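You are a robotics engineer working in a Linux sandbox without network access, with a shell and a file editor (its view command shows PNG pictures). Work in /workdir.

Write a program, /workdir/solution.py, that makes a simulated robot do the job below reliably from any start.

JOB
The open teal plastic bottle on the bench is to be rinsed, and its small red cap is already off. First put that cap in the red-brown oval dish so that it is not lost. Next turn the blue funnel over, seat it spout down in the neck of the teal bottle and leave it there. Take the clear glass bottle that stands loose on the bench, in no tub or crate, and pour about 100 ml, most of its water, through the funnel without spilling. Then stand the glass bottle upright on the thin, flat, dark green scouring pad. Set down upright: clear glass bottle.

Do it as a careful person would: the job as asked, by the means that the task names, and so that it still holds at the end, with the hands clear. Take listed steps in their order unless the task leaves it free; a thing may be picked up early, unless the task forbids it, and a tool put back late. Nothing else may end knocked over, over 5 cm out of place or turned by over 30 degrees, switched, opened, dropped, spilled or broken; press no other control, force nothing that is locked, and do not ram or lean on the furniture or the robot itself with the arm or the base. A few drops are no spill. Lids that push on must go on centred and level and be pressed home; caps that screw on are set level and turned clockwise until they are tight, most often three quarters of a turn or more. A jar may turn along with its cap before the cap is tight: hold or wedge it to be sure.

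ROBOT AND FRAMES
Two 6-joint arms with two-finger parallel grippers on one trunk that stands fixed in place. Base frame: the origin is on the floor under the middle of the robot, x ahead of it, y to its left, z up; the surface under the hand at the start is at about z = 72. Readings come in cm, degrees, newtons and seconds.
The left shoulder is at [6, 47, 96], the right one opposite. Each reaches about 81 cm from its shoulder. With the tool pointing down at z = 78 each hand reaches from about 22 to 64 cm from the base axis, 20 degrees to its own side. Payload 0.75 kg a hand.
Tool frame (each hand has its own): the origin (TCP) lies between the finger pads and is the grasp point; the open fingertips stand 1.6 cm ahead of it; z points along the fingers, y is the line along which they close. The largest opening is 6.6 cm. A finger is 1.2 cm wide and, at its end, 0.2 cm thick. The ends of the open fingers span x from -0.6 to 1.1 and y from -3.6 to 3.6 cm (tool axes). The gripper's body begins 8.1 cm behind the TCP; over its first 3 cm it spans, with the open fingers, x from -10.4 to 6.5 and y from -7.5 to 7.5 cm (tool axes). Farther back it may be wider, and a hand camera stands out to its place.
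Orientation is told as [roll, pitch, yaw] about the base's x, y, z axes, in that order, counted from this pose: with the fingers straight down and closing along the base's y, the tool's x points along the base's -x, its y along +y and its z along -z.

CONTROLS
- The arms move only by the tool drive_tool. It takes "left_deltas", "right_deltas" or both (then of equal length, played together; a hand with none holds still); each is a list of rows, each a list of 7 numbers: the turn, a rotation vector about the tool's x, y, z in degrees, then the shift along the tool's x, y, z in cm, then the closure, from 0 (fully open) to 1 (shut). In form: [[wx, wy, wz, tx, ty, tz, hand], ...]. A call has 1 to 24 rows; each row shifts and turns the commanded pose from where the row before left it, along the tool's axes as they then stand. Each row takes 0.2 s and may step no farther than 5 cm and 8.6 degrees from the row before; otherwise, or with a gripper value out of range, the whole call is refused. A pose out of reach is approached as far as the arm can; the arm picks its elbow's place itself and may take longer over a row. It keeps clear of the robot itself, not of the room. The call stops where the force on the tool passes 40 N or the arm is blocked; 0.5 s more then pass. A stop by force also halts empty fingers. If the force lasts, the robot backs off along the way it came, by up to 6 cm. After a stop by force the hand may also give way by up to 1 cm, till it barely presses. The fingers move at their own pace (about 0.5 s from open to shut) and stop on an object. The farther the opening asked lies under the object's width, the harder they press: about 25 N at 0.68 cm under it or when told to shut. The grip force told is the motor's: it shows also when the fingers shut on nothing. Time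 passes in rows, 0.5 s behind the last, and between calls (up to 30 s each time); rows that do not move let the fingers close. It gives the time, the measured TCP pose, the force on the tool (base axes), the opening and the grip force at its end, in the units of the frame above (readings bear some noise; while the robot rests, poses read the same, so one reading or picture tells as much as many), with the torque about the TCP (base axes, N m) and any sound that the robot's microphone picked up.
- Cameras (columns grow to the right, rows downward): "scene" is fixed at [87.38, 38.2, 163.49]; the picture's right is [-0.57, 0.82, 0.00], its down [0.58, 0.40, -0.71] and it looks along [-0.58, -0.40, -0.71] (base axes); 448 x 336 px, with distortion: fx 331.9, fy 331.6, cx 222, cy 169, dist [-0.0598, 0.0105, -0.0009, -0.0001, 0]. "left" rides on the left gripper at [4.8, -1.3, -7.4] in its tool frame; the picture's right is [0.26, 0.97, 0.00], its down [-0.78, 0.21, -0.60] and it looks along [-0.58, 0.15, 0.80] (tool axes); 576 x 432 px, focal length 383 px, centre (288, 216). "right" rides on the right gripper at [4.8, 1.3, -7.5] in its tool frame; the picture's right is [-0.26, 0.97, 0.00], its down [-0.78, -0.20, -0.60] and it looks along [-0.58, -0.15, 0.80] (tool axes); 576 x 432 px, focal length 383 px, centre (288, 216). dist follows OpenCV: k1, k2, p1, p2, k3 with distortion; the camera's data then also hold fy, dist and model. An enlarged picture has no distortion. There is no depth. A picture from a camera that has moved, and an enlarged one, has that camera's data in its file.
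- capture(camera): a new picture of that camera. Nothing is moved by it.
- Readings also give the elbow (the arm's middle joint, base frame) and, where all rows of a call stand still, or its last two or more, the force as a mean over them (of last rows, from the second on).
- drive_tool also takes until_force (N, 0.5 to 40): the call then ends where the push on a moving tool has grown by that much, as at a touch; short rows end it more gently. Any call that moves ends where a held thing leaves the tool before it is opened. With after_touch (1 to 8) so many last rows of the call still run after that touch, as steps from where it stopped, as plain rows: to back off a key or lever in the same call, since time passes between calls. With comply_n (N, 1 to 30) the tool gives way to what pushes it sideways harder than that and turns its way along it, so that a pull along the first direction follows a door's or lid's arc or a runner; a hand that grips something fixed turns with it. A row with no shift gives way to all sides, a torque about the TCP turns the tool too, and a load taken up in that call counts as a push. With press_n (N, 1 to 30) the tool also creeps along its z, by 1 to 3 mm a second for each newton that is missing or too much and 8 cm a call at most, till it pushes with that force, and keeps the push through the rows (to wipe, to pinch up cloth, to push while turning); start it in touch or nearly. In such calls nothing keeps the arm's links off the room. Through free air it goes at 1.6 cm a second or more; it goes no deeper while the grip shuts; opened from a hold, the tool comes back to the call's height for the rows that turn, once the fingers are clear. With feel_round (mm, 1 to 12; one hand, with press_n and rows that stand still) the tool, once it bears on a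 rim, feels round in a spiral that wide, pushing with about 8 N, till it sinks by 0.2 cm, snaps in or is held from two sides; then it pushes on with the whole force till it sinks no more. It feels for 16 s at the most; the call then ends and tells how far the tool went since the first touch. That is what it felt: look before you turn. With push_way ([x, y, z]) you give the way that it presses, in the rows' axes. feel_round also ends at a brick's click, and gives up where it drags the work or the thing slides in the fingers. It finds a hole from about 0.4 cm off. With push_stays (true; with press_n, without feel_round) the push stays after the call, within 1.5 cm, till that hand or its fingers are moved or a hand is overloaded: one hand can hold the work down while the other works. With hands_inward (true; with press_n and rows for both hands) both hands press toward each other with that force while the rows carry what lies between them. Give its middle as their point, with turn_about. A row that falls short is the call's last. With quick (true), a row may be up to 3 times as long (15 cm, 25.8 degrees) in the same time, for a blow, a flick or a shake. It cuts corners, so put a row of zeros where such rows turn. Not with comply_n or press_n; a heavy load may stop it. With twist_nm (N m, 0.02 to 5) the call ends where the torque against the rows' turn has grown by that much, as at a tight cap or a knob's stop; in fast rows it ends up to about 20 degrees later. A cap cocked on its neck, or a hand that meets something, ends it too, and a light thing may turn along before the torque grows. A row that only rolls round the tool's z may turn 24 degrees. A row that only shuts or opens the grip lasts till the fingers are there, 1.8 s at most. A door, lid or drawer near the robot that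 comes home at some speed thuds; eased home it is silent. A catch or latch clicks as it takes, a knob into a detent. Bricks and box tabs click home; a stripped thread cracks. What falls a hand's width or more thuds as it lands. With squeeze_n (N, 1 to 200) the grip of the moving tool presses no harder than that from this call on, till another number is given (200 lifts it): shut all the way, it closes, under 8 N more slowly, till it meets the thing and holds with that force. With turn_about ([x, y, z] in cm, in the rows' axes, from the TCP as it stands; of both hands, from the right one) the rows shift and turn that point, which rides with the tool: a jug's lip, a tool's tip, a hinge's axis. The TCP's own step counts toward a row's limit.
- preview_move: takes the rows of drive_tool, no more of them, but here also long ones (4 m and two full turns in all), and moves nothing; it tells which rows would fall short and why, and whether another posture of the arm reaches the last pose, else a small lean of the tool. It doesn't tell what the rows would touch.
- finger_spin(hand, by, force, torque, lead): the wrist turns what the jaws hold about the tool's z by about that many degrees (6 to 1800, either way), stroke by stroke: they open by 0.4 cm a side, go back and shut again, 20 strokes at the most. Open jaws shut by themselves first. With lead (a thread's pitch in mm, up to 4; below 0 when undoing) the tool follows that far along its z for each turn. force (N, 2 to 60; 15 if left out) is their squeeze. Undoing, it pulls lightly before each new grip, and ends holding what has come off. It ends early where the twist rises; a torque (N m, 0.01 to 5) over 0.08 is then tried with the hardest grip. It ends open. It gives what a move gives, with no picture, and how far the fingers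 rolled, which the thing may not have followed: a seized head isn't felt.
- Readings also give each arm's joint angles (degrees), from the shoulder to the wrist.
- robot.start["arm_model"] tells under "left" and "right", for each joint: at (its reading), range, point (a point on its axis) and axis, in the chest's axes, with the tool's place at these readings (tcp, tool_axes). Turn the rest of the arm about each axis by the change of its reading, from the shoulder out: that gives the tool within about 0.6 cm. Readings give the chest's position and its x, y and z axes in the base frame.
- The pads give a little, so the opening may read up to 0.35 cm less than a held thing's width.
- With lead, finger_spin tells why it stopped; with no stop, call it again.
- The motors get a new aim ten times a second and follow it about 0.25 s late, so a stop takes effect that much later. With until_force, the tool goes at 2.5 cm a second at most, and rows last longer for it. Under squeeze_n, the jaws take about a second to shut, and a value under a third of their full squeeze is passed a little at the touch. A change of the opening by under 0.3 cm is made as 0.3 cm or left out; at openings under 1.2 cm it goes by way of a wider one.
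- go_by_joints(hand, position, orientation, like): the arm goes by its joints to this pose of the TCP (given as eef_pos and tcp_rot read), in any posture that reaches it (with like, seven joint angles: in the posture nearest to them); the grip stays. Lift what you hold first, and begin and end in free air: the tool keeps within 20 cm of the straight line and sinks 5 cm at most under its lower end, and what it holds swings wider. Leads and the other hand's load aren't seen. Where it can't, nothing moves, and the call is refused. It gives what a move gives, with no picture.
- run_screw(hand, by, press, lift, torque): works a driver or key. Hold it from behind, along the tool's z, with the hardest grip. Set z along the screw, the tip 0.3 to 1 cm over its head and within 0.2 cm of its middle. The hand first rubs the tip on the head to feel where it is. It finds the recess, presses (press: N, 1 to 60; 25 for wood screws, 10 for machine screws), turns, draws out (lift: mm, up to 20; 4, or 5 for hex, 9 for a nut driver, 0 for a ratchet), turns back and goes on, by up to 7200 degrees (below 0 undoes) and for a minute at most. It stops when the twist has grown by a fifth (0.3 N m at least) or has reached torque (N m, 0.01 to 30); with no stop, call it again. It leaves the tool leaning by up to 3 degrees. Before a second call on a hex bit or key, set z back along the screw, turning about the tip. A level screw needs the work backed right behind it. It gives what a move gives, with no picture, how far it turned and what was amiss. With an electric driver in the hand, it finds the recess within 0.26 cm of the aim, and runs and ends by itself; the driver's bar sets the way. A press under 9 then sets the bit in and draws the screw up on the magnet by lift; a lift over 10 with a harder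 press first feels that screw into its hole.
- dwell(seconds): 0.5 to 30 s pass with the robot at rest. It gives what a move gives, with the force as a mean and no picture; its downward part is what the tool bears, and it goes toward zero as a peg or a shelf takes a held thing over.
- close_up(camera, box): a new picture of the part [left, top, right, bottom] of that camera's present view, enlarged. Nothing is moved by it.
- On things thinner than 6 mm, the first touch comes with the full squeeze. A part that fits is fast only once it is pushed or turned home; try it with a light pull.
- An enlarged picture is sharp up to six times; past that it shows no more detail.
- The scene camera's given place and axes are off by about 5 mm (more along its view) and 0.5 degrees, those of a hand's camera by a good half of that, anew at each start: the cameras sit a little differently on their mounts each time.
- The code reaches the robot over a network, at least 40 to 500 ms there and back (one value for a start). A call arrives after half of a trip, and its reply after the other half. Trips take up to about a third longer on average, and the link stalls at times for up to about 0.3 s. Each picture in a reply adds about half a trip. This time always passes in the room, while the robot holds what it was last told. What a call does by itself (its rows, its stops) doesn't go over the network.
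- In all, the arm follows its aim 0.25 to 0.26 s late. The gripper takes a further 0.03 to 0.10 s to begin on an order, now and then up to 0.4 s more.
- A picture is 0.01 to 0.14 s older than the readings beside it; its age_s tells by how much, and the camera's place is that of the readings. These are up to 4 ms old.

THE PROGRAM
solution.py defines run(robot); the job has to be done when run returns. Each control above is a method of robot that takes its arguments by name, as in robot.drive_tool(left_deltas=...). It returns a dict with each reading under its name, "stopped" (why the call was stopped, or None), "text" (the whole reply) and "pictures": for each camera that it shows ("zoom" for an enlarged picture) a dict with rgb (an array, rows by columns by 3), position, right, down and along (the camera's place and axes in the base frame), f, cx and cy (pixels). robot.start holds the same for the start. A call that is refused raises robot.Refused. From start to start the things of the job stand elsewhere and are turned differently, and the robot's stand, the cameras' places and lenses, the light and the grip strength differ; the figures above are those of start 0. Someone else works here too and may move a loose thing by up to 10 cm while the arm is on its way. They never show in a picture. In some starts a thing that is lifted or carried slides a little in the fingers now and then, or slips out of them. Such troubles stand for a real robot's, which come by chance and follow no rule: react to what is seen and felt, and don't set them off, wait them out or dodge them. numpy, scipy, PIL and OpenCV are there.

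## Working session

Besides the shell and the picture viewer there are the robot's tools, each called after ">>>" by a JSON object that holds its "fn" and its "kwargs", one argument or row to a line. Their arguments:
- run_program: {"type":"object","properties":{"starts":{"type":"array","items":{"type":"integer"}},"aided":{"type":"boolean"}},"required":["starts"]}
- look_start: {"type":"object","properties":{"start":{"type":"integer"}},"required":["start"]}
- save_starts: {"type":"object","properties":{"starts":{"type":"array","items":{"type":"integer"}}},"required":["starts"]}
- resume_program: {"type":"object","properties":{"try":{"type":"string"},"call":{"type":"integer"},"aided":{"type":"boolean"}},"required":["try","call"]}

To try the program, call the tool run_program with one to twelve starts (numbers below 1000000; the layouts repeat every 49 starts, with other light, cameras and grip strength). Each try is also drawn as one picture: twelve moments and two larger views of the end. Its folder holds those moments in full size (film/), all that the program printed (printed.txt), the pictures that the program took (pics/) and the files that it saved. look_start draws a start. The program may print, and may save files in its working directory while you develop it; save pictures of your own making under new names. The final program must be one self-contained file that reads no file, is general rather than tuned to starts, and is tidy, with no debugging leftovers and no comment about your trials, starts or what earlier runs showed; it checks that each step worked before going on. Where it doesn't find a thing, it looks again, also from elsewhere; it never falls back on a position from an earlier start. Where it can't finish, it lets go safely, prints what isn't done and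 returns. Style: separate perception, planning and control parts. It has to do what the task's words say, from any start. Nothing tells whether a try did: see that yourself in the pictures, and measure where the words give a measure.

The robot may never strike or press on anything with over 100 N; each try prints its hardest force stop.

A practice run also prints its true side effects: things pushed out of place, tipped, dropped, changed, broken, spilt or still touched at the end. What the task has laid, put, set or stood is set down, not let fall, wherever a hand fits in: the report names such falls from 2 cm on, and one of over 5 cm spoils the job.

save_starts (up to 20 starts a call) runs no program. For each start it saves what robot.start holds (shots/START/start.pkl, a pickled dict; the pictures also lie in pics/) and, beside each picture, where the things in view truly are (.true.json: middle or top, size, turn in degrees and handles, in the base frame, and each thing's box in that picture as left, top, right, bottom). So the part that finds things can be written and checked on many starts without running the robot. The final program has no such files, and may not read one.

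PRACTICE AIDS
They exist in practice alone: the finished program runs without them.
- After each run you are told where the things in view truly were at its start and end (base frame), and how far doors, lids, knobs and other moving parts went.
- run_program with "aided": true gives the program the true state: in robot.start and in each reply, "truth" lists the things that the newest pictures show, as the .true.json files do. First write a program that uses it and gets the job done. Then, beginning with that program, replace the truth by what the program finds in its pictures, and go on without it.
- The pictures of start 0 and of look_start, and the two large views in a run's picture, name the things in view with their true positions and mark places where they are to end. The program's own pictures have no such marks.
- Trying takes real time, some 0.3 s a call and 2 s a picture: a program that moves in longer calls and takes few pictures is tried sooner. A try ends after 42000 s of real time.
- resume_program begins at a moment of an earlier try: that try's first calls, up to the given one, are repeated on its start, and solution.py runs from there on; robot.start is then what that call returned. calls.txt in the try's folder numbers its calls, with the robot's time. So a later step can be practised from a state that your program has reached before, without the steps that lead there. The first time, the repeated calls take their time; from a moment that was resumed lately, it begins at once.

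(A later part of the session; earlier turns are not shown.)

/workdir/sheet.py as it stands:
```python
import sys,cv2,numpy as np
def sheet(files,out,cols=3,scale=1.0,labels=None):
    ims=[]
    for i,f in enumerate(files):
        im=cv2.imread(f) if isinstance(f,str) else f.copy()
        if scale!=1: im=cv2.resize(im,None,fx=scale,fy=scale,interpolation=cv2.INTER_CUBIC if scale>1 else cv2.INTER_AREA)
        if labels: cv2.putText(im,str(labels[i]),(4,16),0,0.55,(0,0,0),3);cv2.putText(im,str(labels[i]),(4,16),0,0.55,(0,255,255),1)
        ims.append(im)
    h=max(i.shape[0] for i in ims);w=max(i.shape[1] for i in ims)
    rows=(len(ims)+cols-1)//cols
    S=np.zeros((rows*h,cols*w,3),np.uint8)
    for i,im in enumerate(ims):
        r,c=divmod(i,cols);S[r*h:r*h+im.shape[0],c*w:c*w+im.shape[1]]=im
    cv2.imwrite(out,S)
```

```bash
cd /workdir && cat src/ways.py src/hook.py src/water.py; cat build.sh reh.sh
```

```text
TIP, NECK, MOUTH, LABEL, FOOT, PAD_TOP = np.outer([FUNNEL.height, BOTTLE.height, GLASS.height, 5.0, 0, PAD.height], UP)
SEAT = pose(about_y(180.0), 33.25 * UP)  # the seated funnel in the teal bottle's frame
GLASS_GRIP = 7.8 * UP
OUTFLOW = MOUTH + [0, 0.17, 0]  # the glass bottle pours while its water stands above this point


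def cap_grips():
    """Grips are (cost, the tool's pose in the thing's frame, stations on the way in)."""
    return [(abs(90 - dip) / 30, pose(R, 2.55 * UP), [-back * R[:, 2] for back in (10, 5)])
            for azimuth, dip in product(range(-180, 180, 15), (90, 75, 60, 48, 105, 120)) for R in [tool_axes(azimuth, dip)]]


def funnel_grips(dips, height):
    """Grips on the spout. From a nearly level one a roll of the wrist turns the funnel over; a steeper one reaches farther."""
    return [(dip / 10, pose(R, height * UP), [-back * R[:, 2] for back in (12, 8, 4.5, 2)])
            for azimuth, dip in product(range(-180, 180, 10), dips) for R in [tool_axes(azimuth, dip)]]


def glass_grips():
    """Grips just above the label, from which the hand's camera sees the water."""
    return [(abs(dip - 20) / 5, pose(tool_axes(azimuth, dip), GLASS_GRIP + 0.7 * ahead), np.outer((-13, -8.5, -4.5), ahead))
            for azimuth, dip in product(range(-180, 180, 10), (20, 25)) for ahead in [about_z(azimuth)[:, 0]]]


def centred(hold):
    """A round thing's pose in the tool's frame once the fingers have shut on it, with the hand on its -x side."""
    axis = unit(hold[:3, 2] * [1, 0, 1])
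    return pose(np.c_[np.cross([0, 1, 0], axis), [0, 1, 0], axis], hold[:3, 3] * [1, 0, 1])


def setting_ways(height):
    """Ways are (cost, the load's key poses about its goal, label)."""
    return [(0, [shifted(T, 9 * UP), T], T) for yaw in range(0, 360, 12) for T in [pose(about_z(yaw), height * UP)]]


def funnel_ways():
    """Spout down into the neck, and the hand back from there."""
    over = [pose(about_z(yaw) @ about_y(180.0), TIP) for yaw in range(0, 360, 8)]
    return [(0, [shifted(T, 7 * UP), shifted(T, -UP), shifted(T, -UP - 9 * T[:3, 0])], T) for T in over]


def pouring_ways():
    """From upright to the full tilt, and to the pose in which the water is read."""
    return [(0, [tipped(yaw, tilt) for tilt in (0, 35, 70, 85, 100)] + [rolled(tipped(yaw, 80), -25)], yaw)
            for yaw in range(-90, 120, 10)]


def standing_ways(lengthwise):
    """In the middle of the pad or, where the hand has no room there, towards one of its ends.

    They slope down and away from the robot, so that the shoulder need not rise on them."""
    return [(5 * abs(end), [shifted(T, 9 * UP - 6 * T[:3, 0]), shifted(T, 4 * UP), T, shifted(T, -9 * T[:3, 0])], T)
            for yaw, end in product(range(0, 360, 10), (0, 1, -1)) for T in [pose(about_z(yaw), 2.4 * end * lengthwise)]]


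def tipped(yaw, tilt):
    """The glass bottle's pose about the middle of the funnel's rim, tipped to its left by `tilt` degrees."""
    R = about_z(yaw) @ turn([1, 0, 0], -tilt)
    if tilt < 70:
        return pose(R, apply(tipped(yaw, 70), GLASS_GRIP) + 9 * ramp(tilt, 70, 0) * UP - R @ GLASS_GRIP)
    mouth = about_z(yaw) @ [0, -2.0, np.interp(tilt, (70, 80, 90), (7.5, 5.4, 4.4))]
    return pose(R, mouth - R @ MOUTH)


def rolled(T, degrees):
    """The glass bottle rolled about its axis, which shows its underside to the hand's camera, with the wrist left in place."""
    return shifted(T, abs(degrees) * (0.34 * UP - 0.07 * T[:3, 0])) @ pose(about_z(degrees), FOOT)


def pouring_tilt(volume):
    """The tilt at which the glass bottle pours till this many millilitres are left."""
    tilts = np.arange(101.0, 80.0, -0.5)
    ups = [turn([1, 0, 0], -tilt)[2] for tilt in tilts]
    return np.interp(volume, [water_volume(up, up @ OUTFLOW) for up in ups], tilts)


# A thing, the hands that may take it, its grips and how high up it may come to be held; the finger gaps that mean it is held
# and the squeeze for it; the point on it that goes to a goal on a target, the ways about that goal and the things that it may
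# touch there; the mass that has to be raised on those ways, and further grips that serve only to fetch it nearer.
Errand = namedtuple("Errand", "thing sides grips highest widths squeeze point target goal ways skip lifted far_grips",
                    defaults=[0.0, []])
CAP_TO_DISH = Errand(CAP, ("left", "right"), cap_grips(), np.inf, (3.0, 3.9), 12, FOOT, DISH, FOOT, setting_ways(0.9), [DISH])
FUNNEL_TO_NECK = Errand(FUNNEL, ("left", "right"), funnel_grips((6, 10), 8.7), 9.7, (1.0, 2.4), 200,
                        TIP, BOTTLE, NECK, funnel_ways(), [BOTTLE], far_grips=funnel_grips((22,), 10.2))
GLASS_TO_FUNNEL = Errand(GLASS, ("right",), glass_grips(), 9.8, (4.8, 6.0), 200,
                         LABEL, FUNNEL, FOOT, pouring_ways(), [], GLASS.mass)
GLASS_TO_PAD = Errand(GLASS, ("right", "left"), glass_grips(), 12.0, (4.8, 6.0), 200, FOOT, PAD, PAD_TOP, None, [PAD])

# ---- development hook (not in the final program)
import pickle as _pk, time as _tm
np.set_printoptions(precision=2, suppress=True, linewidth=200)
_LOG = []; _VIEWS = []; _ROBOT = [None]; _NAMES = {CAP: 'lid', DISH: 'soap dish', FUNNEL: 'funnel', BOTTLE: 'thick bleach bottle', GLASS: 'dirty bottle', PAD: 'scouring pad'}
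_out = open('trace.txt', 'w')
_print = print
def print(*a):
    _print(*a, file=_out, flush=True)
    if str(a[0])[:1] not in ' [' and not str(a[0]).startswith(('SOUND', 'STOP')): _print(' '.join(map(str, a))[:90])
class _Spy:
    def __init__(s, r): s.r = r; s.start = r.start; s.Refused = r.Refused; s.n = 0; s.t = 0; s.truth = r.start.get('truth')
    def __getattr__(s, name):
        def call(**k):
            rep = getattr(s.r, name)(**k); s.n += 1; s.t = rep.get('time', s.t); s.text = rep.get('text', '')
            if name == 'drive_tool':
                d = 'left' if 'left_deltas' in k else 'right'; _LOG.append((s.n, d, rep[d + '_joint angles'], rep[d + '_ft_force'], rep[d + '_ft_torque'], rep['stopped'], len(k[d + '_deltas']), rep[d + '_finger_gap']))
            if rep.get('truth'): s.truth = rep['truth']
            if rep.get('stopped'): print('STOP', s.n, rep['stopped'][:75], *[(k, rep[k + '_eef_pos'], rep[k + '_ft_force'], rep[k + '_joint angles']) for k in ('left', 'right') if k + ' hand' in rep['stopped']])
            if 'sound' in rep and rep['sound']: print('SOUND', s.n, rep['sound'])
            return rep
        return call
_vinit = View.__init__
def _init(self, picture, hand=None, screens=()):
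    _vinit(self, picture, hand, screens); self.id = len(_VIEWS); r = _ROBOT[0]
    _VIEWS.append(dict(pic={k: (cv2.imencode('.png', np.ascontiguousarray(v, np.uint8))[1] if k == 'rgb' else v) for k, v in picture.items()}, cam=hand.side if hand else 'scene', screens=list(screens), call=r.n, truth=r.truth,
                       T=hand.pose.copy() if hand else None, gap=hand.gap if hand else None, hold=hand.hold if hand else None, seen=[]))
View.__init__ = _init
def _wrap(f):
    def g(view, thing, *a, **k):
        s = f(view, thing, *a, **k); V = _VIEWS[view.id]
        V['seen'].append((f.__name__, thing.name, None if s is None else s.T, None if s is None else s.support, a[0] if f.__name__ == 'track' else None))
        if s is not None:
            err = ''
            for t in V['truth'] or []:
                if t['name'] == _NAMES.get(thing) and f.__name__ == 'spot': err = f"err {s.T[:2, 3] - np.array(t['centre'][:2]) + (about_z(t['yaw'])[:2, 0] if thing is FUNNEL else 0)}"
            print(f"  v{view.id} c{V['call']} {V['cam']} {f.__name__} {thing.name}: {s.T[:3, 3]} ax {s.T[:3, 2]} sup {s.support:.2f} vis {s.in_view:.2f} {err}")
        elif f.__name__ == 'track': print(f"  v{view.id} c{V['call']} {V['cam']} track {thing.name}: NONE")
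        return s
    return g
spot = _wrap(spot); track = _wrap(track)
_tih = slide_seen
def slide_seen(view, thing, T):
    s = _tih(view, thing, T); V = _VIEWS[view.id]; V['seen'].append(('hand', thing.name, None if s is None else T @ pose(np.eye(3), -s * UP), 1, T))
    print(f"  v{view.id} c{V['call']} in hand {thing.name}: height {view.hand.grip_height:.2f} slide", s if s is None else round(s, 2), 'gap', view.hand.gap); return s
_rw = water_surface
def water_surface(view, T, *a):
    r = _rw(view, T, *a); print(f'  WATER v{view.id} tilt {lean(T):.1f}', r and f'V {water_volume(*r):.1f} misread {np.degrees(np.arccos(r[0][2])) - lean(T):.1f}'); return r
_cid = cap_in_dish
def cap_in_dish(view, dish):
    s = _cid(view, dish); print('  cap in dish', s and (apply(inverse(dish), s.T[:3, 3]), round(s.support, 2))); return s
_ob = offset_between
def offset_between(views, a, b, spread):
    r = _ob(views, a, b, spread); print('  OFFSET', a[0].name, '->', b[0].name, r and r[0], 'expected', apply(*b[1:]) - apply(*a[1:])); return r
_tip = Job.tip
def _tp(job, yaw, tilt, *a, **k):
    _tip(job, yaw, tilt, *a, **k)
    if tilt > 85 or tilt == 0: print('  PROBE', 'peak' if tilt else 'upright', f'true tilt {lean(job.right.pose @ job.right.hold) + job.gauge.misread:.1f} left {job.water_left or 0:.1f} wanted {job.water_wanted or 0:.1f} misread {job.gauge.misread:.1f} bias {job.gauge.bias:.2f}')
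Job.tip = _tp
_sink = Arm.sink
def _sk(self, T):
    r = _sink(self, T); print(f'  SINK left {r:.2f}'); return r
Arm.sink = _sk
def _trace(cls, name):
    f = getattr(cls, name)
    def g(self, *a, **k):
        r = _ROBOT[0]; print(f'[{r.t:.0f}s c{r.n}] {name}', *[getattr(x, 'side', getattr(getattr(x, 'thing', x), 'name', '')) for x in a]); return f(self, *a, **k)
    setattr(cls, name, g)
for _n in ('survey', 'hunt', 'inspect', 'pick', 'close_in', 'let_go', 'cap_into_dish', 'seat_funnel', 'pour', 'stand_glass', 'line_up', 'recover', 'set_down','hand_over'):
    if hasattr(Job, _n): _trace(Job, _n)
_choose = Planner.choose; _DEPTH = [0]
def _ch(self, options, skip=(), *a, **k):
    t = _tm.process_time(); _DEPTH[0] += 1; p = _choose(self, options, skip, *a, **k); _DEPTH[0] -= 1
    if not _DEPTH[0]: print('  plan', self.arm.side, *(p and (f'{p.cost:.1f}', np.round(p.path[-1]), np.round(self.gaps(p.path[-1], skip), 1)) or [None]), f'{_tm.process_time() - t:.1f}s')
    return p
Planner.choose = _ch
_st = Station.seen_again
def _still(self, thing, *a):
    r = _st(self, thing, *a); print('  still there', r, a[1:]); return r
Station.seen_again = _still
_fol = Arm.follow
def _follow(self, path, speed=3.0, **k):
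    q0 = self.q.copy()
    try: _fol(self, path, speed, **k)
    finally:
        if np.abs(self.q - path[-1]).max() > 12: print('  OFFPATH', self.side, np.round(q0), '->', np.round(path).tolist(), 'got', np.round(self.q), 'off', np.round(distance(self.pose, self.command), 1), _ROBOT[0].text[:300].replace('\n', ' | '))
Arm.follow = _follow
_run = run; _JOB = []
_jinit = Job.__init__
def _ji(self, robot): _JOB.append(self); _jinit(self, robot)
Job.__init__ = _ji
def run(robot):
    _ROBOT[0] = _Spy(robot)
    try:
        _run(_ROBOT[0]); job = _JOB[0]
        if job.water_left is not None and job.right.load is None and job.left.load is None:
            T = job.room.poses[GLASS]
            for a in (job.right, job.left):
                if job.aim(a, [apply(T, 2 * UP)], 18, 60, [], []):
                    v = job.hand_view(a); _VIEWS[v.id].update(tag='end', glass=T); job.rest(a); break
    finally:
        _pk.dump(dict(views=_VIEWS, free=_JOB[0].room.free, extra=_LOG), open('views.pkl', 'wb')); _out.close()
GLASS_INSIDE = np.array([(1.1, 2.5), (10.5, 2.5), (12, 2.2), (13.2, 1.3), (14.5, 1.9), (16, 1.8), (18, 1.5),
                         (20, 1.1), (21, 0.8), (22.8, 0.8)])  # heights and radii


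def water_volume(up, level):
    """Millilitres in the glass bottle below the plane up . p = level, which is given in the bottle's frame."""
    z, dz = np.linspace(*GLASS_INSIDE[[0, -1], 0], 400, retstep=True)
    r = np.interp(z, *GLASS_INSIDE.T)
    a = np.arccos(np.clip((up[2] * z - level) / (r * max(np.hypot(*up[:2]), 0.02)), -1, 1))
    return dz * np.sum(r * r * (a - np.sin(a) * np.cos(a)))


def water_level(up, volume):
    return brentq(lambda level: water_volume(up, level) - max(volume, 0.1), -30, 30, xtol=0.01)


def water_surface(view, T, ups, least, most):
    """The water's surface in the frame of the glass bottle at T, as (up, level), or None.

    It is the clearest line on the near wall, above the label, that lies square to one of the directions `ups`
    and stands for `least` to `most` millilitres."""
    step, radius = 0.03, GLASS_INSIDE[0, 1]
    wall = near_wall(view, T, radius, np.arange(6.85, 10.8, step), np.arange(-1.0, 1.0, step / radius))
    tangent = np.cross(UP, wall) / radius
    rgb = cv2.GaussianBlur(np.log(view.sample(view.smooth, apply(T, wall)) + 4), (0, 0), 1.0)
    gradient = np.array(np.gradient(np.stack([rgb.mean(-1), rgb[..., 0] - rgb[..., 2]]), step, axis=(1, 2)))
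    along, around = gradient / np.maximum(np.sqrt(np.sum(gradient ** 2, (0, 1))), 0.7)
    clearest, surface = 0.29, None
    for up in ups:
        bins = np.round((wall @ up + 10) / step).astype(int).ravel()
        brighter, browner, length = (np.bincount(bins, a.ravel())
                                     for a in (*(along * up[2] + around * (tangent @ up)), np.hypot(up[2], tangent @ up)))
        clarity = np.sqrt(gaussian_filter1d((brighter ** 2 + browner ** 2) / (length + 40) ** 2, 1.5))
        levels = np.arange(len(clarity)) * step - 10
        clarity *= (levels > water_level(up, least)) & (levels < water_level(up, most))
        if clarity.max() > clearest:
            clearest, surface = clarity.max(), (up, levels[clarity.argmax()])
    return surface


class Gauge:
    """Reads the water in the held glass bottle, and learns its own errors from one filling seen at several tilts."""

    def __init__(self):
        self.misread, self.bias = 0.0, 0.0  # degrees of tilt beyond the arm's reading, and cm by which the line is seen too high
        self.offsets = []  # of the bottle from its believed pose, view by view

    def _surface(self, view, T, doubt, least, most):
        T = T @ pose(np.eye(3), np.median(self.offsets[-7:], 0))
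        ups = [turn(np.cross(UP, T[2, :3]), self.misread + more) @ T[2, :3] for more in np.arange(-doubt, doubt + 0.1, 0.5)]
        return water_surface(view, T, ups, least, most)

    def calibrate(self, standing, looks, least, most):
        """Learn from a sighting of the standing bottle and (view, pose) pairs at growing tilts; returns the filling or None."""
        self.offsets = [glass_offset(view, T) for view, T in looks]
        found = [(*surface, lean(T)) for view, T in looks for surface in [self._surface(view, T, 8, least, most)] if surface]
        if len(found) < 4:
            return None
        filling = np.median([water_volume(up, level) for up, level, _ in found[:4]])
        upright = water_surface(standing.view, standing.T, [UP], filling - 14, filling + 14)
        filling = water_volume(*upright) if upright else filling
        self.misread = np.median([np.degrees(np.arccos(up[2])) - tilt for up, _, tilt in found[-4:]])
        self.bias = np.median([(level - water_level(up, filling)) / np.hypot(*up[:2]) for up, level, _ in found[-4:]])
        return filling

    def read(self, view, T, least, most):
        """The millilitres in the glass bottle at T, or None."""
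        self.offsets.append(glass_offset(view, T))
        surface = self._surface(view, T, 2, least, most)
        return surface and water_volume(surface[0], surface[1] - self.bias)
#!/bin/sh
cd /workdir; cat src/kin.py src/cam.py > solution.py
for f in see water plan ways arm look job $*; do printf '\n\n' >> solution.py; cat src/$f.py >> solution.py; done
python -m py_compile solution.py
#!/bin/sh
cd /workdir; export OMP_NUM_THREADS=1
python rehearse.py 0:25 $* > tmp/r0.txt 2>&1 & python rehearse.py 25:49 $* > tmp/r1.txt 2>&1; wait; cat tmp/r0.txt tmp/r1.txt | cut -c1-260
```

```bash
cd /workdir && grep -n "scouring pad" runs/045_start301/trace.txt | cut -c1-200 | head -70; cat t_slide4.py; cat dev.py | head -60
```

```text
7:  v3 c2 left spot scouring pad: [60.06 -8.43 67.03] ax [ 0.05 -0.03  1.  ] sup 0.97 vis 1.00 
11:  v4 c4 right spot scouring pad: [ 62.26 -11.    74.98] ax [-0.03  0.08  1.  ] sup 0.99 vis 1.00 
17:  v7 c9 scene spot scouring pad: [ 62.   -13.14  72.15] ax [-0.  0.  1.] sup 0.99 vis 1.00 
23:  v8 c12 left spot scouring pad: [54.67 -1.7  69.77] ax [ 0.16 -0.08  0.98] sup 0.64 vis 1.00 
31:  v9 c15 left spot scouring pad: [57.   -2.81 71.07] ax [ 0.17 -0.    0.99] sup 0.95 vis 0.73 
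52:  v16 c52 left spot scouring pad: [55.2  -4.92 72.01] ax [0.01 0.01 1.  ] sup 0.60 vis 0.64 
99:  v33 c106 right spot scouring pad: [ 59.58 -12.37  73.55] ax [-0.04  0.07  1.  ] sup 0.95 vis 0.81 
167:  v60 c206 left track scouring pad: [51.3  -4.35 76.55] ax [0.01 0.03 1.  ] sup 0.51 vis 0.93 
169:  v61 c207 scene track scouring pad: NONE
170:  OFFSET glass bottle -> scouring pad [-3.71  6.93  0.46] expected [ 2.13  6.45 -7.34]
176:  v63 c212 left track scouring pad: [49.02 -2.35 79.  ] ax [-0.01  0.01  1.  ] sup 0.53 vis 0.93 
178:  v64 c213 scene track scouring pad: NONE
179:  OFFSET glass bottle -> scouring pad [ 0.83  9.19 -3.49] expected [ 1.99  6.71 -5.82]
182:  v66 c218 left track scouring pad: NONE
184:  v67 c219 scene track scouring pad: NONE
185:  OFFSET glass bottle -> scouring pad None expected [ 0.03 -0.06 -4.03]
188:  v68 c226 left track scouring pad: NONE
190:  v69 c227 scene track scouring pad: NONE
191:  OFFSET glass bottle -> scouring pad None expected [ 0.03 -0.13  0.79]
195:  v70 c231 right track scouring pad: NONE
197:  v71 c232 scene track scouring pad: NONE
198:  OFFSET glass bottle -> scouring pad None expected [ 0.03 -0.13  0.79]
202:  v72 c236 left track scouring pad: [51.73 -2.7  79.27] ax [0.01 0.   1.  ] sup 0.47 vis 1.00 
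204:  v73 c237 scene track scouring pad: NONE
205:  OFFSET glass bottle -> scouring pad [5.64 1.04 7.45] expected [ 0.03 -0.13  0.79]
209:  v74 c240 right track scouring pad: NONE
211:  v75 c241 scene track scouring pad: NONE
212:  OFFSET glass bottle -> scouring pad None expected [ 0.03 -0.13  0.79]
235:  v82 c270 left track scouring pad: [50.13 -3.35 77.93] ax [0.   0.01 1.  ] sup 0.51 vis 0.97 
237:  v83 c271 scene track scouring pad: NONE
238:  OFFSET glass bottle -> scouring pad [ 1.57  3.1  -5.75] expected [ 2.18  6.87 -3.32]
241:  v85 c275 left track scouring pad: NONE
243:  v86 c276 scene track scouring pad: NONE
244:  OFFSET glass bottle -> scouring pad None expected [ 0.03 -0.21 -4.13]
247:  v87 c283 left track scouring pad: NONE
249:  v88 c284 scene track scouring pad: NONE
250:  OFFSET glass bottle -> scouring pad None expected [0.03 0.02 0.63]
254:  v89 c287 right track scouring pad: NONE
256:  v90 c288 scene track scouring pad: NONE
257:  OFFSET glass bottle -> scouring pad None expected [0.03 0.02 0.63]
261:  v91 c292 left track scouring pad: NONE
263:  v92 c293 scene track scouring pad: NONE
264:  OFFSET glass bottle -> scouring pad None expected [0.03 0.02 0.63]
268:  v93 c296 right track scouring pad: NONE
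270:  v94 c297 scene track scouring pad: NONE
271:  OFFSET glass bottle -> scouring pad None expected [0.03 0.02 0.63]
293:  v101 c323 left track scouring pad: [50.73 -3.87 77.97] ax [0.02 0.02 1.  ] sup 0.52 vis 0.95 
295:  v102 c324 scene track scouring pad: NONE
296:  OFFSET glass bottle -> scouring pad [ 5.    7.86 -4.93] expected [ 3.06  6.11 -6.01]
299:  v104 c329 left track scouring pad: NONE
301:  v105 c330 scene track scouring pad: NONE
302:  OFFSET glass bottle -> scouring pad None expected [ 0.13 -0.05 -3.76]
305:  v106 c337 left track scouring pad: NONE
307:  v107 c338 scene track scouring pad: NONE
308:  OFFSET glass bottle -> scouring pad None expected [-0.12 -0.35  0.37]
312:  v108 c341 right track scouring pad: NONE
314:  v109 c342 scene track scouring pad: NONE
315:  OFFSET glass bottle -> scouring pad None expected [-0.12 -0.35  0.37]
319:  v110 c345 left track scouring pad: NONE
321:  v111 c346 scene track scouring pad: NONE
322:  OFFSET glass bottle -> scouring pad None expected [-0.12 -0.35  0.37]
326:  v112 c349 right track scouring pad: NONE
328:  v113 c350 scene track scouring pad: NONE
329:  OFFSET glass bottle -> scouring pad None expected [-0.12 -0.35  0.37]
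352:  v120 c376 left track scouring pad: [49.69 -3.63 78.5 ] ax [0.04 0.01 1.  ] sup 0.59 vis 0.88 
354:  v121 c377 scene track scouring pad: NONE
355:  OFFSET glass bottle -> scouring pad [ 0.73  4.35 -4.9 ] expected [ 2.89  6.13 -5.69]
358:  v123 c381 left track scouring pad: NONE
360:  v124 c382 scene track scouring pad: NONE
361:  OFFSET glass bottle -> scouring pad None expected [ 0.04  0.07 -3.95]
from dev import *
import time
for run in sorted(glob.glob('runs/04[4-9]*')):
    D=pickle.load(open(run+'/views.pkl','rb'))['views']; out=[]
    E=[V for V in D if V['seen'] and V['seen'][0][0]=='hand' and V['seen'][0][1]=='funnel']
    for V in E[:2]+E[2:][-1:]:
        V['pic']['rgb']=cv2.imdecode(V['pic']['rgb'],1); v=mkview(V); T=V['seen'][0][4]
        h=inverse(V['hold'])[2,3]; T=T@pose(np.eye(3),(h-8.7)*UP)
        s=slide_seen(v,FUNNEL,T); tip=apply(T,(12.5-s)*UP); T1=T@pose(np.eye(3),-s*UP); ray=unit(tip-v.eye)
        F=[fit(v,FUNNEL,shifted(T1,d*ray),(0.6,0.6,5.0),0.4) for d in (0.7,0,-0.7,-1.4)]
        f=max(F,key=lambda a:a.support); g=apply(inverse(f.T),V['T'][:3,3])
        t=track(v,FUNNEL,T,2.0); 
        out.append(f"gap {V['gap']:.2f} tip {8.7+s:.1f} cor {8.7+s-2.2*(V['gap']-1.62):.1f} fit {g[2]:.1f} d{g[0]:.1f} ({f.support:.2f}) tr "+('None' if t is None else f"{apply(inverse(t.T),V['T'][:3,3])[2]:.1f}({t.support:.2f})")+' |')
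    print(run[5:].replace('start',''),*out)
import pickle,json,sys,glob,os
for _f in ('kin','cam','see','water','plan','ways','arm'): exec(open(f'/workdir/src/{_f}.py').read())
from sheet import sheet
np.set_printoptions(precision=2,suppress=True,linewidth=170)
def rectify(v,base,z0,z1,half,ppc=40,axis=UP,grid=True):
    base=np.array(base,float); side=unit(np.cross(base-v.eye,axis))
    zs=np.arange(z1,z0,-1/ppc); ys=np.arange(-half,half,1/ppc)
    G=base+zs[:,None,None]*axis+ys[None,:,None]*side
    uv=v.project(G).astype(np.float32)
    im=cv2.remap(np.ascontiguousarray(v.rgb[...,::-1]),uv[...,0],uv[...,1],cv2.INTER_CUBIC)
    if grid:
        for z in range(int(np.ceil(z0)),int(z1)+1):
            r=int(round((z1-z)*ppc)); cv2.putText(im,str(z),(0,r+4),0,.4,(255,255,0),1)
            for y in range(-int(half),int(half)+1): cv2.circle(im,(int(round((y+half)*ppc)),r),1,(0,0,255) if y==0 else (255,255,0),-1)
    return im
def logview(l):
    return View(l['pic'],screens=[apply(l['T'],b) for b in finger_bodies(l['gap'])] if l['cam']!='scene' else ())
def overlay(v,items,scale=1,shade=True):
    im=np.ascontiguousarray(v.rgb[...,::-1]).copy()
    if shade:
        e=cv2.morphologyEx(v.open,cv2.MORPH_GRADIENT,np.ones((2,2),np.uint8))>0; im[e]=(255,0,255)
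    im=cv2.resize(im,None,fx=scale,fy=scale,interpolation=cv2.INTER_CUBIC)
    for thing,T in items:
        for p in [thing.patch]:
            for u in v.project(p.outline(T,v.eye,120)[0]):
                u=(u+0.5)*scale-0.5
                if abs(u).max()<5000: cv2.circle(im,(int(round(u[0]*16)),int(round(u[1]*16))),12,(0,255,255),-1,cv2.LINE_AA,4)
    return im
def load(run): return pickle.load(open(glob.glob(f'runs/{run}*')[0]+'/log.pkl','rb'))
def runpic(run,name):
    d=glob.glob(f'runs/{run}*')[0]; p=json.load(open(f'{d}/pics/{name}.json')); p['rgb']=cv2.imread(f'{d}/pics/{name}.png')[...,::-1]; return p
BYNAME={t.name:t for t in list(globals().values()) if isinstance(t,Thing)}
def views(run):
    D=pickle.load(open(glob.glob(f'runs/{run}*')[0]+'/views.pkl','rb'))
    for V in D['views']: V['pic']['rgb']=cv2.imdecode(V['pic']['rgb'],1)
    return D['views']
def mkview(V): return View(V['pic'],None if V['cam']=='scene' else V['cam'],V['screens'])
```

```bash
cd /workdir && awk '/stand_glass/{f=1} f' runs/045_start301/trace.txt | cut -c1-210 | head -90; cat rehearse.py
```

```text
[348s c200] stand_glass
  plan left 0.7 [  0. -11.  78.   0. 112.   0.] [41.9 46.  44.5 37.3  8.5] 0.0s
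  v58 c202 in hand glass bottle: height 8.03 slide 0.32 gap 4.92
  plan right 6.1 [ 25.  37.  94. -74. -43.  50.] [13.8 46.   8.8 26.7 26.6] 0.2s
[352s c202] line_up right glass bottle
  plan right 6.1 [ 25.  37.  94. -74. -43.  50.] [13.8 46.   8.8 26.7 26.6] 0.2s
  v59 c204 in hand glass bottle: height 8.36 slide 0.42 gap 4.85
  plan left 0.8 [52. 27. 79. -4. 49.  9.] [ 6.7 10.8 19.7 22.2 21.7] 0.2s
  v60 c206 left track glass bottle: [ 55.01 -11.27  76.6 ] ax [ 0.16 -0.09  0.98] sup 0.80 vis 1.00 
  v60 c206 left track scouring pad: [51.3  -4.35 76.55] ax [0.01 0.03 1.  ] sup 0.51 vis 0.93 
  v61 c207 scene track glass bottle: [ 54.54 -14.69  79.53] ax [-0.01  0.05  1.  ] sup 0.62 vis 1.00 
  v61 c207 scene track scouring pad: NONE
  OFFSET glass bottle -> scouring pad [-3.71  6.93  0.46] expected [ 2.13  6.45 -7.34]
  plan left 0.9 [  0. -11.  78.   0. 112.   0.] [41.9 46.  44.5 37.3  8.5] 0.0s
  plan right 0.2 [ 30.  20. 105. -78. -39.  58.] [ 7.3 46.  16.6 26.7 31. ] 0.2s
  v62 c210 in hand glass bottle: height 8.78 slide -0.05 gap 4.85
  plan left 1.9 [ 49.   9.  87.   5.  59. -13.] [11.3 14.4 29.8 24.9 22.9] 0.1s
  v63 c212 left track glass bottle: [ 48.18 -11.54  82.98] ax [ 0.19 -0.06  0.98] sup 0.78 vis 1.00 
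  v63 c212 left track scouring pad: [49.02 -2.35 79.  ] ax [-0.01  0.01  1.  ] sup 0.53 vis 0.93 
  v64 c213 scene track glass bottle: [ 48.81 -13.52  87.08] ax [0.02 0.07 1.  ] sup 0.62 vis 1.00 
  v64 c213 scene track scouring pad: NONE
  OFFSET glass bottle -> scouring pad [ 0.83  9.19 -3.49] expected [ 1.99  6.71 -5.82]
  v65 c217 in hand glass bottle: height 8.73 slide -0.0 gap 4.85
  v66 c218 left track glass bottle: [49.07 -2.34 83.55] ax [ 0.17 -0.12  0.98] sup 0.81 vis 1.00 
  v66 c218 left track scouring pad: NONE
  v67 c219 scene track glass bottle: [49.22 -7.   84.41] ax [0.05 0.23 0.97] sup 0.70 vis 1.00 
  v67 c219 scene track scouring pad: NONE
  OFFSET glass bottle -> scouring pad None expected [ 0.03 -0.06 -4.03]
[388s c221] let_go right    
  v68 c226 left track glass bottle: NONE
  v68 c226 left track scouring pad: NONE
  v69 c227 scene track glass bottle: [49.23 -2.91 75.3 ] ax [0.01 0.05 1.  ] sup 0.62 vis 1.00 
  v69 c227 scene track scouring pad: NONE
  OFFSET glass bottle -> scouring pad None expected [ 0.03 -0.13  0.79]
  plan left 0.8 [  0. -11.  78.   0. 112.   0.] [41.9 46.  44.5 37.3  8.5] 0.0s
  plan right 2.1 [ 39.  21.  69.   9.  78. -37.] [ 4.8 46.  29.  28.8 34.3] 0.1s
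  v70 c231 right track glass bottle: [49.67 -3.52 72.28] ax [-0.08  0.    1.  ] sup 0.75 vis 1.00 
  v70 c231 right track scouring pad: NONE
  v71 c232 scene track glass bottle: [49.15 -3.19 74.86] ax [0.02 0.06 1.  ] sup 0.61 vis 1.00 
  v71 c232 scene track scouring pad: NONE
  OFFSET glass bottle -> scouring pad None expected [ 0.03 -0.13  0.79]
  plan right 0.8 [  0. -11.  78.   0. 112.   0.] [30.5 46.  44.5 37.3 25.8] 0.0s
  plan left 2.0 [ 29.  22.  78.  28.  66. -69.] [12.2 46.  25.2 29.1 15.1] 0.1s
  v72 c236 left track glass bottle: [46.1  -3.74 72.32] ax [0.1  0.   0.99] sup 0.60 vis 1.00 
  v72 c236 left track scouring pad: [51.73 -2.7  79.27] ax [0.01 0.   1.  ] sup 0.47 vis 1.00 
  v73 c237 scene track glass bottle: [49.13 -3.2  74.67] ax [0.02 0.04 1.  ] sup 0.63 vis 1.00 
  v73 c237 scene track scouring pad: NONE
  OFFSET glass bottle -> scouring pad [5.64 1.04 7.45] expected [ 0.03 -0.13  0.79]
  plan left 1.1 [  0. -11.  78.   0. 112.   0.] [41.9 46.  44.5 37.3  8.5] 0.0s
  plan right 2.9 [ 43.   3.  76.   4.  86. -17.] [ 5.  46.  38.3 31.4 39.6] 0.1s
  v74 c240 right track glass bottle: [50.34 -3.13 73.17] ax [-0.1  -0.02  1.  ] sup 0.76 vis 1.00 
  v74 c240 right track scouring pad: NONE
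  v75 c241 scene track glass bottle: [49.05 -3.62 73.99] ax [0.02 0.05 1.  ] sup 0.62 vis 1.00 
  v75 c241 scene track scouring pad: NONE
  OFFSET glass bottle -> scouring pad None expected [ 0.03 -0.13  0.79]
Trying again: the glass bottle cannot be seen standing on the pad.
[428s c241] stand_glass
  plan right 0.6 [  0. -11.  78.   0. 112.   0.] [30.5 46.  44.5 37.3 25.8] 0.0s
  plan right 19.0 [ 34.  40. 124. -30. -55.   9.] [ 3.7 46.   4.4 12.6 34.7] 2.0s
  plan left 29.6 [ 48.  40. 121.  -2. -51.   1.] [ 8.3 46.   4.4  8.4 18.8] 2.4s
[432s c242] pick right glass bottle
[432s c242] inspect right glass bottle
  plan right 0.9 [ 34.  24.  77.  13.  71. -60.] [ 8.  46.  22.3 26.8 31.2] 0.1s
  v76 c244 right spot oval dish: [41.54 42.5  72.05] ax [0.06 0.18 0.98] sup 0.63 vis 1.00 
  v76 c244 right spot glass bottle: [48.61 -3.43 71.94] ax [-0.08 -0.02  1.  ] sup 0.77 vis 1.00 
  plan right 20.0 [ 41.  38. 129. -10. -57.   2.] [ 1.5 46.   4.4  8.9 36.6] 2.4s
[449s c245] close_in right glass bottle   
  v77 c247 right track glass bottle: [46.32 -2.55 73.37] ax [-0.09  0.03  1.  ] sup 0.98 vis 0.81 
  v78 c252 right track glass bottle: [46.84 -2.59 73.57] ax [-0.09  0.03  1.  ] sup 1.00 vis 1.00 
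  v79 c255 right track glass bottle: [47.21 -2.85 73.42] ax [-0.09  0.04  1.  ] sup 0.99 vis 0.82 
  v80 c265 in hand glass bottle: height 7.66 slide 0.32 gap 5.31
  plan right 0.9 [ 33.  19. 103. -79. -35.  62.] [ 4.7 46.  18.9 26.8 33.4] 0.2s
[472s c265] line_up right glass bottle
  plan right 0.9 [ 33.  19. 103. -79. -35.  62.] [ 4.7 46.  18.9 26.8 33.4] 0.2s
  v81 c268 in hand glass bottle: height 7.99 slide 1.92 gap 5.21
  plan left 0.8 [ 49.  17.  83.   6.  55. -14.] [ 9.9  6.6 25.7 23.9 21.7] 0.2s
  v82 c270 left track glass bottle: [48.56 -6.45 84.18] ax [ 0.11 -0.21  0.97] sup 0.94 vis 1.00 
  v82 c270 left track scouring pad: [50.13 -3.35 77.93] ax [0.   0.01 1.  ] sup 0.51 vis 0.97 
  v83 c271 scene track glass bottle: [ 48.14 -10.13  83.77] ax [ 0.02 -0.19  0.98] sup 0.94 vis 1.00 
  v83 c271 scene track scouring pad: NONE
  OFFSET glass bottle -> scouring pad [ 1.57  3.1  -5.75] expected [ 2.18  6.87 -3.32]
  v84 c274 in hand glass bottle: height 9.91 slide -0.05 gap 5.21
  v85 c275 left track glass bottle: [49.8  -3.13 82.31] ax [ 0.08 -0.27  0.96] sup 0.93 vis 1.00 
  v85 c275 left track scouring pad: NONE
  v86 c276 scene track glass bottle: [49.86 -5.82 83.46] ax [-0.02 -0.23  0.97] sup 0.93 vis 1.00 
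  v86 c276 scene track scouring pad: NONE
  OFFSET glass bottle -> scouring pad None expected [ 0.03 -0.21 -4.13]
[493s c278] let_go right    
  v87 c283 left track glass bottle: NONE
  v87 c283 left track scouring pad: NONE
# offline kinematic rehearsal: rehearse.py LAYOUTS|all [v] [seed=N] [move] [err]
import pickle,sys,time,builtins
for _f in ('kin','cam','see','water','plan','ways','arm','look','job'): exec(compile(open(f'/workdir/src/{_f}.py').read(),_f,'exec'))
np.set_printoptions(precision=1,suppress=True,linewidth=170)
def PROBE(*a): pass
LAY=pickle.load(open('tmp/lay2.pkl','rb'))
for s,n,p in ((21,'oval dish',(33,20)),(22,'scouring pad',(66,-13.6)),(27,'glass bottle',(30,-35)),(30,'glass bottle',(33,-30)),(41,'scouring pad',(56,-8.6)),(44,'funnel',(55,12)),(44,'glass bottle',(35,-35))): LAY[s].setdefault(n,pose(about_z(90.),[*p,72]))
for _a in sys.argv:
    if _a.startswith('put='): _s,_n,_x,_y=_a[4:].split(','); LAY[int(_s)][next(k for k in LAY[int(_s)] if k.startswith(_n))][:2,3]=float(_x),float(_y)
START=pickle.load(open('shots/0/start.pkl','rb'))
BLACK=np.zeros((432,576,3),np.uint8)
class Refused(Exception): pass
GRIPS={CAP:(2.55,3.5),FUNNEL:(8.7,1.5),GLASS:(7.8,5.3)}
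class Fake:
    Refused=Refused
    def __init__(s,lay,rng,move):
        s.start=START; s.rng=rng; s.t=0; s.n=0
        s.world={t:lay[t.name].copy() for t in THINGS}
        class D: start=START
        s.arms={k:Arm(D,k) for k in ('left','right')}
        for a in s.arms.values(): a.command=a.pose.copy()
        pad=s.world[PAD][:2,3]
        taken=np.zeros(Room.CELLS.shape[:2],np.uint8); s.low=taken.copy()
        for poly,m in (([(6.5,91.9),(-17.2,100),(-27.4,66.6),(-3.7,58.5)],taken),([(-5,-35.5),(-14,-75),(20,-80),(25,-41)],taken),([(12,-26),(12,28),(50,28),(50,-26)],s.low)):
            P=(np.array(poly)+pad-Room.CELLS[0,0,:2])/2; cv2.fillPoly(m,[np.round(P[:,::-1]).astype(np.int32)],1)
        s.taken=taken|s.low; s.room=Room(); s.room.set_clutter(taken); s.room.poses=s.world
        s.worst=np.full(5,99.); s.where=['']*5; s.short=0; s.lift=(0,''); s.seated=False; s.water=124.; s.skip=(); s.move=move; s.log=[]
    def reply(s):
        r={'time':s.t,'stopped':None,'text':''}
        for k,a in s.arms.items():
            r[k+'_eef_pos']=a.pose[:3,3]; r[k+'_tcp_rot']=Rotation.from_matrix(a.pose[:3,:3]@TOOL_DOWN).as_euler('xyz',degrees=True)
            q=np.zeros(7); q[Kinematics.JOINTS]=a.q; r[k+'_joint angles']=q; r[k+'_finger_gap']=a.gap
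        return r
    def drive_tool(s,left_deltas=None,right_deltas=None,**o):
        k='left' if left_deltas else 'right'; a=s.arms[k]; b=s.arms['right' if left_deltas else 'left']; s.n+=1; qs=[]; stop=None; short=False
        for row in left_deltas or right_deltas:
            if np.linalg.norm(row[:3])>8.6 or np.linalg.norm(row[3:6])>5: raise Refused('row too long')
            a.command=a.command@pose(from_rotvec(row[:3]),row[3:6]); s.t+=0.2
            q=a.kin.nearest(a.command,a.q,margin=-1.0)
            if q is None: s.short+=1; a.command=a.pose.copy(); short=True; qs.append(a.q); break
            if a.load and q[1]+Arm.PLAY[1]<a.q[1]-0.3:
                M=a.kin.burden(a.q,a.load.mass-(124-s.water)/1000*(a.load is GLASS))
                if M>s.lift[0]: s.lift=(M,k[0]+':'+STEP[0])
            if 1: a.q=np.clip(a.q,q-Arm.PLAY,q+Arm.PLAY); a.pose=a.kin.forward(a.q)
            want=6.6*(1-row[6])
            if a.load is None and row[6]==1.0:
                for t,(h,w) in GRIPS.items():
                    if np.linalg.norm(apply(s.world[t],h*UP)-a.pose[:3,3])<1.9: a.load,a.hold,a.width=t,inverse(a.pose)@s.world[t],w
            if a.load:
                s.world[a.load]=a.pose@a.hold
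                if a.load is GLASS and lean(s.world[GLASS])>85:
                    up=s.world[GLASS][2,:3]; s.water=min(s.water,max(water_volume(up,up@OUTFLOW)+5,s.water-4))
                if want>a.width+0.2:
                    T=s.world[a.load]
                    if a.load is FUNNEL and T[2,2]<0: s.seated=True; s.world[FUNNEL]=s.world[BOTTLE]@SEAT
                    else: s.world[a.load]=pose(np.eye(3),[*T[:2,3],72.4])
                    s.log.append((k,a.load.name)); a.load=None
            a.gap=a.width if a.load else want; qs.append(a.q)
            if o.get('until_force') and a.load and s.world[a.load][2,3]<72.2: stop='force'; a.command=a.pose.copy(); break
        tcp=a.pose[:3,3]
        skip=[t for t,(h,w) in GRIPS.items() if min(np.linalg.norm(apply(s.world[t],h*UP)-a.kin.forward(q)[:3,3]) for q in qs)<8]
        if a.load is CAP or CAP in skip and distance(s.world[CAP],s.world[DISH])[0]<4: skip.append(DISH)
        if (a.load is FUNNEL or FUNNEL in skip) and s.world[FUNNEL][2,2]<-0.9: skip.append(BOTTLE)
        g=Planner(a,b,s.room).gaps(np.array(qs),skip+[PAD])
        for i in range(5):
            if g[i]<s.worst[i]: s.worst[i]=g[i]; s.where[i]=f'{k[0]}:{STEP[0]}'
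        s.t+=0.5
        if s.move and s.n>=s.move[1] and all(x.load is not s.move[0] for x in s.arms.values()) and not (s.seated and s.move[0] is FUNNEL):
            t=s.move[0]; s.move=None
            for _ in range(200):
                d=about_z(s.rng.uniform(0,360))[:,0]*s.rng.uniform(4,10); T=shifted(s.world[t],d); B=moved_balls(T,t.balls); O=s.room.balls([t]+([FUNNEL] if t is BOTTLE and s.seated else []))
                A=[arm_balls(x,x.q[None]) for x in s.arms.values()]; O=np.vstack([O]+[np.c_[c[0],r] for c,r in A])
                if (cdist(B[:,:3],O[:,:3])-O[:,3]-B[:,3:]).min()>2 and T[0,3]>23 and T[0,3]<s.world[PAD][0,3]+2 and s.room.clutter_gap(T[None,:3,3]).min()>12:
                    s.world[t]=T
                    if t is BOTTLE and s.seated: s.world[FUNNEL]=T@SEAT
                    if t is DISH and distance(s.world[CAP],shifted(T,-d))[0]<4: s.world[CAP]=shifted(s.world[CAP],d)
                    s.log.append(('moved',t.name,s.n,d[:2].round(1).tolist())); break
        r=s.reply(); r['stopped']=stop; r['text']='out of reach'*short; return r
    def capture(s,camera):
        if camera=='scene': return {'pictures':{'scene':START['pictures']['scene']}}
        a=s.arms[camera]; F=a.pose@a.mount
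        return {'pictures':{camera:dict(rgb=BLACK,position=F[:3,3],right=F[:3,0],down=F[:3,1],along=F[:3,2],f=383,cx=288,cy=216)}}
    def close_up(s,camera,box): return {'pictures':{'zoom':START['pictures']['scene']}}
    def sight(s,view,thing):
        T=s.world[thing]; P=thing.patch.outline(T,view.eye,40)[0]
        balls=s.room.balls([thing,PAD]+([DISH] if thing is CAP else []))
        for a in s.arms.values():
            if view.hand is None or a.side!=view.hand.side: c,r=arm_balls(a,a.q[None],False); balls=np.vstack([balls,np.c_[c[0],r*0.8]])
        ways=P-view.eye; al=np.clip((balls[:,:3]-view.eye)@ways.T/np.sum(ways**2,1),0,0.97)
        hid=np.any(np.linalg.norm(view.eye+al[...,None]*ways-balls[:,None,:3],axis=-1)<balls[:,3:]*0.9,0); sh=view.shows(P)
        return Sighting(shifted(T,s.rng.normal(0,0.05,3)),view,0.95*np.sum(sh&~hid)/max(sh.sum(),1),sh.mean())
R=[None]; STEP=['']
def spot(view,thing,places):
    a=R[0].sight(view,thing)
    return a if a.support>0.65 and a.in_view>0.55 and a.T[2,3]<74 and np.linalg.norm(places-a.T[:3,3],axis=1).min()<2 and (view.hand or R[0].rng.random()<0.7) else None
def track(view,thing,T,spread,turns=None,tilt=4.0):
    a=R[0].sight(view,thing)
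    return a if a.support>0.5 and a.in_view>0.12 and distance(a.T,T)[0]<1.5*spread and (view.hand or R[0].rng.random()<0.5) else None
def slide_seen(view,thing,T): return 0.0
def cap_in_dish(view,dish):
    a=R[0].sight(view,CAP); return a if a.in_view>0.8 and distance(a.T,dish)[0]<4 else None
def find_clutter(*a): return R[0].taken
Gauge.calibrate=lambda s,*a: 124.
Gauge.read=lambda s,*a: R[0].water
VERB='v' in sys.argv
def _trace(cls,name):
    f=getattr(cls,name)
    def g(self,*a,**k):
        old=STEP[0]; STEP[0]=name+''.join('/'+getattr(x,'thing',x).name.split()[0] for x in a if isinstance(x,(Thing,Errand)))
        if VERB: builtins.print(f'[{R[0].t:.0f}s c{R[0].n}]',name,*[getattr(x,'side',getattr(x,'name','')) for x in a])
        try: return f(self,*a,**k)
        finally: STEP[0]=old
    setattr(cls,name,g)
for _n in ('survey','hunt','inspect','pick','close_in','cap_into_dish','seat_funnel','pour','stand_glass','line_up','recover','set_down','hand_over','rest','back_away','tip'):
    if _n!='tip' or not VERB: _trace(Job,_n)
_choose=Planner.choose; DEPTH=[0]
def _ch(self,options,skip=(),*a,**k):
    DEPTH[0]+=1; p=_choose(self,options,skip,*a,**k); DEPTH[0]-=1
    if VERB and (not DEPTH[0] or 'vv' in sys.argv): builtins.print('  '*DEPTH[0],' plan',self.arm.side,*(p and (round(float(p.cost),1),np.round(p.path[-1]),np.round(self.gaps(p.path[-1],skip),1)) or [None]))
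    return p
Planner.choose=_ch
COSTS=[]
def _log(name):
    f=getattr(Planner,name)
    def g(self,e):
        p=f(self,e)
        if not DEPTH[0]: COSTS.append((name[5]+self.arm.side[0]+e.target.name[:2],p.cost if p else 99))
        return p
    setattr(Planner,name,g)
_log('plan_pick'); _log('plan_carry')
MSG=[]
def print(*a):
    MSG.append(' '.join(map(str,a)))
    if VERB: builtins.print(*a)
if __name__=='__main__':
  seed=next((int(a[5:]) for a in sys.argv if a.startswith('seed=')),0); bad=0
  for s in (range(49) if sys.argv[1]=='all' else range(*map(int,sys.argv[1].split(':'))) if ':' in sys.argv[1] else map(int,sys.argv[1].split(','))):
    rng=np.random.default_rng(s+1000*seed); MSG.clear(); COSTS.clear(); t0=time.time()
    mv=None
    if 'move' in sys.argv:
        th=[CAP,DISH,FUNNEL,BOTTLE,GLASS,PAD][rng.integers(6)]; mv=(th,int(rng.uniform(*{CAP:(3,12),DISH:(3,25),FUNNEL:(3,45),BOTTLE:(3,62),GLASS:(3,100),PAD:(3,170)}[th])))
    r=R[0]=Fake(LAY[s],rng,mv); run(r)
    ok=MSG[-1]=='The job is done.'; bad+=not ok
    notes=[m for m in MSG[:-1] if not m.startswith('About')]
    tight=[f'{n} {g:.1f} {w}' for n,g,w,lim in zip(('things','arm','bench','stand','clutter'),r.worst,r.where,(1.0,2,-1,0.5,2)) if g<lim and (w!='r:tip' or g<0)]
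    if r.lift[0]>11.2: tight.append('LIFT %.1f %s'%r.lift)
    if 'costs' in sys.argv: builtins.print(s,*[f'{k} {v:.0f}' for k,v in dict(COSTS).items()])
    if not ok or notes or tight or r.short or 'q' not in sys.argv:
        builtins.print(f"{s:2d} {'ok ' if ok else 'BAD'} {r.t:.0f}s {''.join(l[0][0] for l in r.log)} {'short %d'%r.short if r.short else ''}",'; '.join(tight),*notes[:3],*[l for l in r.log if l[0]=='moved'],f'({time.time()-t0:.0f})',flush=True)
  builtins.print('bad',bad)
```

```bash
cd /workdir && python t_slide4.py 2>&1 | sed 's/fit [^|]*|/|/g' | cut -c1-150
```

```text
044_276 gap 1.76 tip 9.2 cor 8.9 | gap 1.76 tip 9.0 cor 8.7 |
044_285 gap 1.52 tip 8.4 cor 8.6 | gap 1.52 tip 8.4 cor 8.6 | gap 1.52 tip 8.6 cor 8.8 |
044_286 gap 1.70 tip 8.9 cor 8.7 | gap 1.55 tip 8.5 cor 8.7 |
044_288 gap 1.73 tip 8.7 cor 8.5 | gap 1.70 tip 8.7 cor 8.5 | gap 1.43 tip 8.4 cor 8.8 |
044_289 gap 1.19 tip 7.5 cor 8.5 | gap 1.19 tip 7.5 cor 8.4 |
044_291 gap 1.76 tip 9.1 cor 8.8 | gap 1.76 tip 9.1 cor 8.8 |
044_292 gap 1.71 tip 9.2 cor 9.0 | gap 1.71 tip 9.0 cor 8.8 | gap 1.71 tip 9.1 cor 8.9 |
044_293 gap 1.50 tip 8.2 cor 8.5 | gap 1.50 tip 8.2 cor 8.4 |
045_294 gap 1.26 tip 9.6 cor 10.4 | gap 1.23 tip 9.4 cor 10.3 | gap 1.54 tip 8.1 cor 8.3 |
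045_295 gap 1.56 tip 8.5 cor 8.6 | gap 1.56 tip 8.3 cor 8.4 |
045_296 gap 1.72 tip 8.5 cor 8.3 | gap 1.72 tip 8.5 cor 8.3 |
045_297 gap 1.46 tip 8.4 cor 8.8 | gap 1.46 tip 8.2 cor 8.6 |
045_298 gap 1.77 tip 8.8 cor 8.5 | gap 1.77 tip 8.7 cor 8.4 |
045_299 gap 1.65 tip 9.2 cor 9.1 | gap 1.65 tip 9.1 cor 9.1 |
045_300 gap 1.42 tip 8.3 cor 8.8 | gap 1.42 tip 8.0 cor 8.5 |
045_301 gap 1.52 tip 8.6 cor 8.8 | gap 1.52 tip 8.6 cor 8.8 |
045_302 gap 1.74 tip 8.8 cor 8.6 | gap 1.73 tip 8.8 cor 8.6 |
045_303 gap 1.40 tip 8.1 cor 8.6 | gap 1.36 tip 8.1 cor 8.6 |
045_304 gap 1.60 tip 8.8 cor 8.8 | gap 1.54 tip 8.6 cor 8.8 | gap 1.54 tip 8.5 cor 8.7 |
045_305 gap 1.78 tip 8.8 cor 8.4 | gap 1.78 tip 8.8 cor 8.5 |
```

```bash
cd /workdir && for r in runs/04[3-5]*; do echo "$r $(awk '/stand_glass/{f=1} f' $r/trace.txt | awk '/let_go/{exit} {print}' | grep -E 'track scouring|STOP' | sed -E 's/.*(left|right|scene) track scouring pad: (NONE|\[[^]]*\]) ?(ax \[[^]]*\] sup ([0-9.]*) vis ([0-9.]*))?.*/\1 \4/; s/^STOP.*/STOP/' | tr '\n' '|')"; done | sed 's/runs.//; s/start//; s/left/L/g; s/right/R/g; s/scene/S/g'
```

```text
043_276 
043_277 L 0.86|S 0.86|L 0.71|S 0.55|STOP|STOP|
043_278 L 0.88|S 0.88|L 0.86|S 0.68|STOP|STOP|
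043_279 L 0.95|S 0.58|L 0.88|S 0.46|STOP|STOP|
043_280 L 0.97|S 0.88|L 0.82|S 0.71|
043_281 L 0.96|S 0.90|L 0.91|S 0.72|STOP|STOP|
043_282 L 0.79|S 0.59|L 0.80|S 0.46|
043_283 L 0.96|S 0.84|L 0.97|S 0.61|STOP|STOP|
043_284 L 0.93|S 0.53|L 0.89|S 0.47|STOP|
043_286 L 0.88|S 0.91|L 0.71|S 0.66|STOP|STOP|
043_287 L 0.91|S 0.91|L 0.80|S 0.70|STOP|STOP|
043_288 L 0.91|S 0.90|L 0.81|S 0.68|
044_276 L 0.74|S 0.82|L 0.75|S 0.88|L 0.68|S 0.72|STOP|STOP|
044_285 L 0.90|S 0.89|L 0.77|S 0.70|STOP|STOP|
044_286 L 0.88|S 0.89|L 0.70|S 0.66|STOP|STOP|
044_288 L 0.94|S 0.91|L 0.89|S 0.69|STOP|STOP|
044_289 L 1.00|S 0.94|L 0.99|S 0.76|
044_291 L 0.92|S 0.79|L 0.87|S 0.71|STOP|STOP|
044_292 L 0.92|S 0.86|L 0.81|S 0.76|STOP|STOP|
044_293 L 0.93|S 0.88|L 0.94|S 0.71|STOP|STOP|
045_294 L 0.91|S 0.93|L 0.81|S 0.70|STOP|STOP|
045_295 L 0.89|S 0.86|L 0.78|S 0.71|STOP|STOP|
045_296 L 0.95|S 0.82|L 0.95|S 0.74|STOP|STOP|
045_297 L |S |L 0.97|S 0.90|L 0.74|S 0.64|
045_298 L 0.94|S 0.77|L 0.72|S 0.71|
045_299 L 0.91|S 0.78|L 0.72|S 0.71|
045_300 L 0.91|S 0.81|L 0.89|S 0.73|STOP|STOP|
045_301 L 0.51|S |L 0.53|S |L |S |
045_302 L 0.89|S 0.93|L 0.73|S 0.68|STOP|STOP|
045_303 L 0.94|S 0.78|L 0.86|S 0.68|STOP|STOP|
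045_304 L 0.84|S 0.87|L 0.88|S 0.57|
045_305 L 1.00|S 0.93|L 0.99|S 0.63|
```

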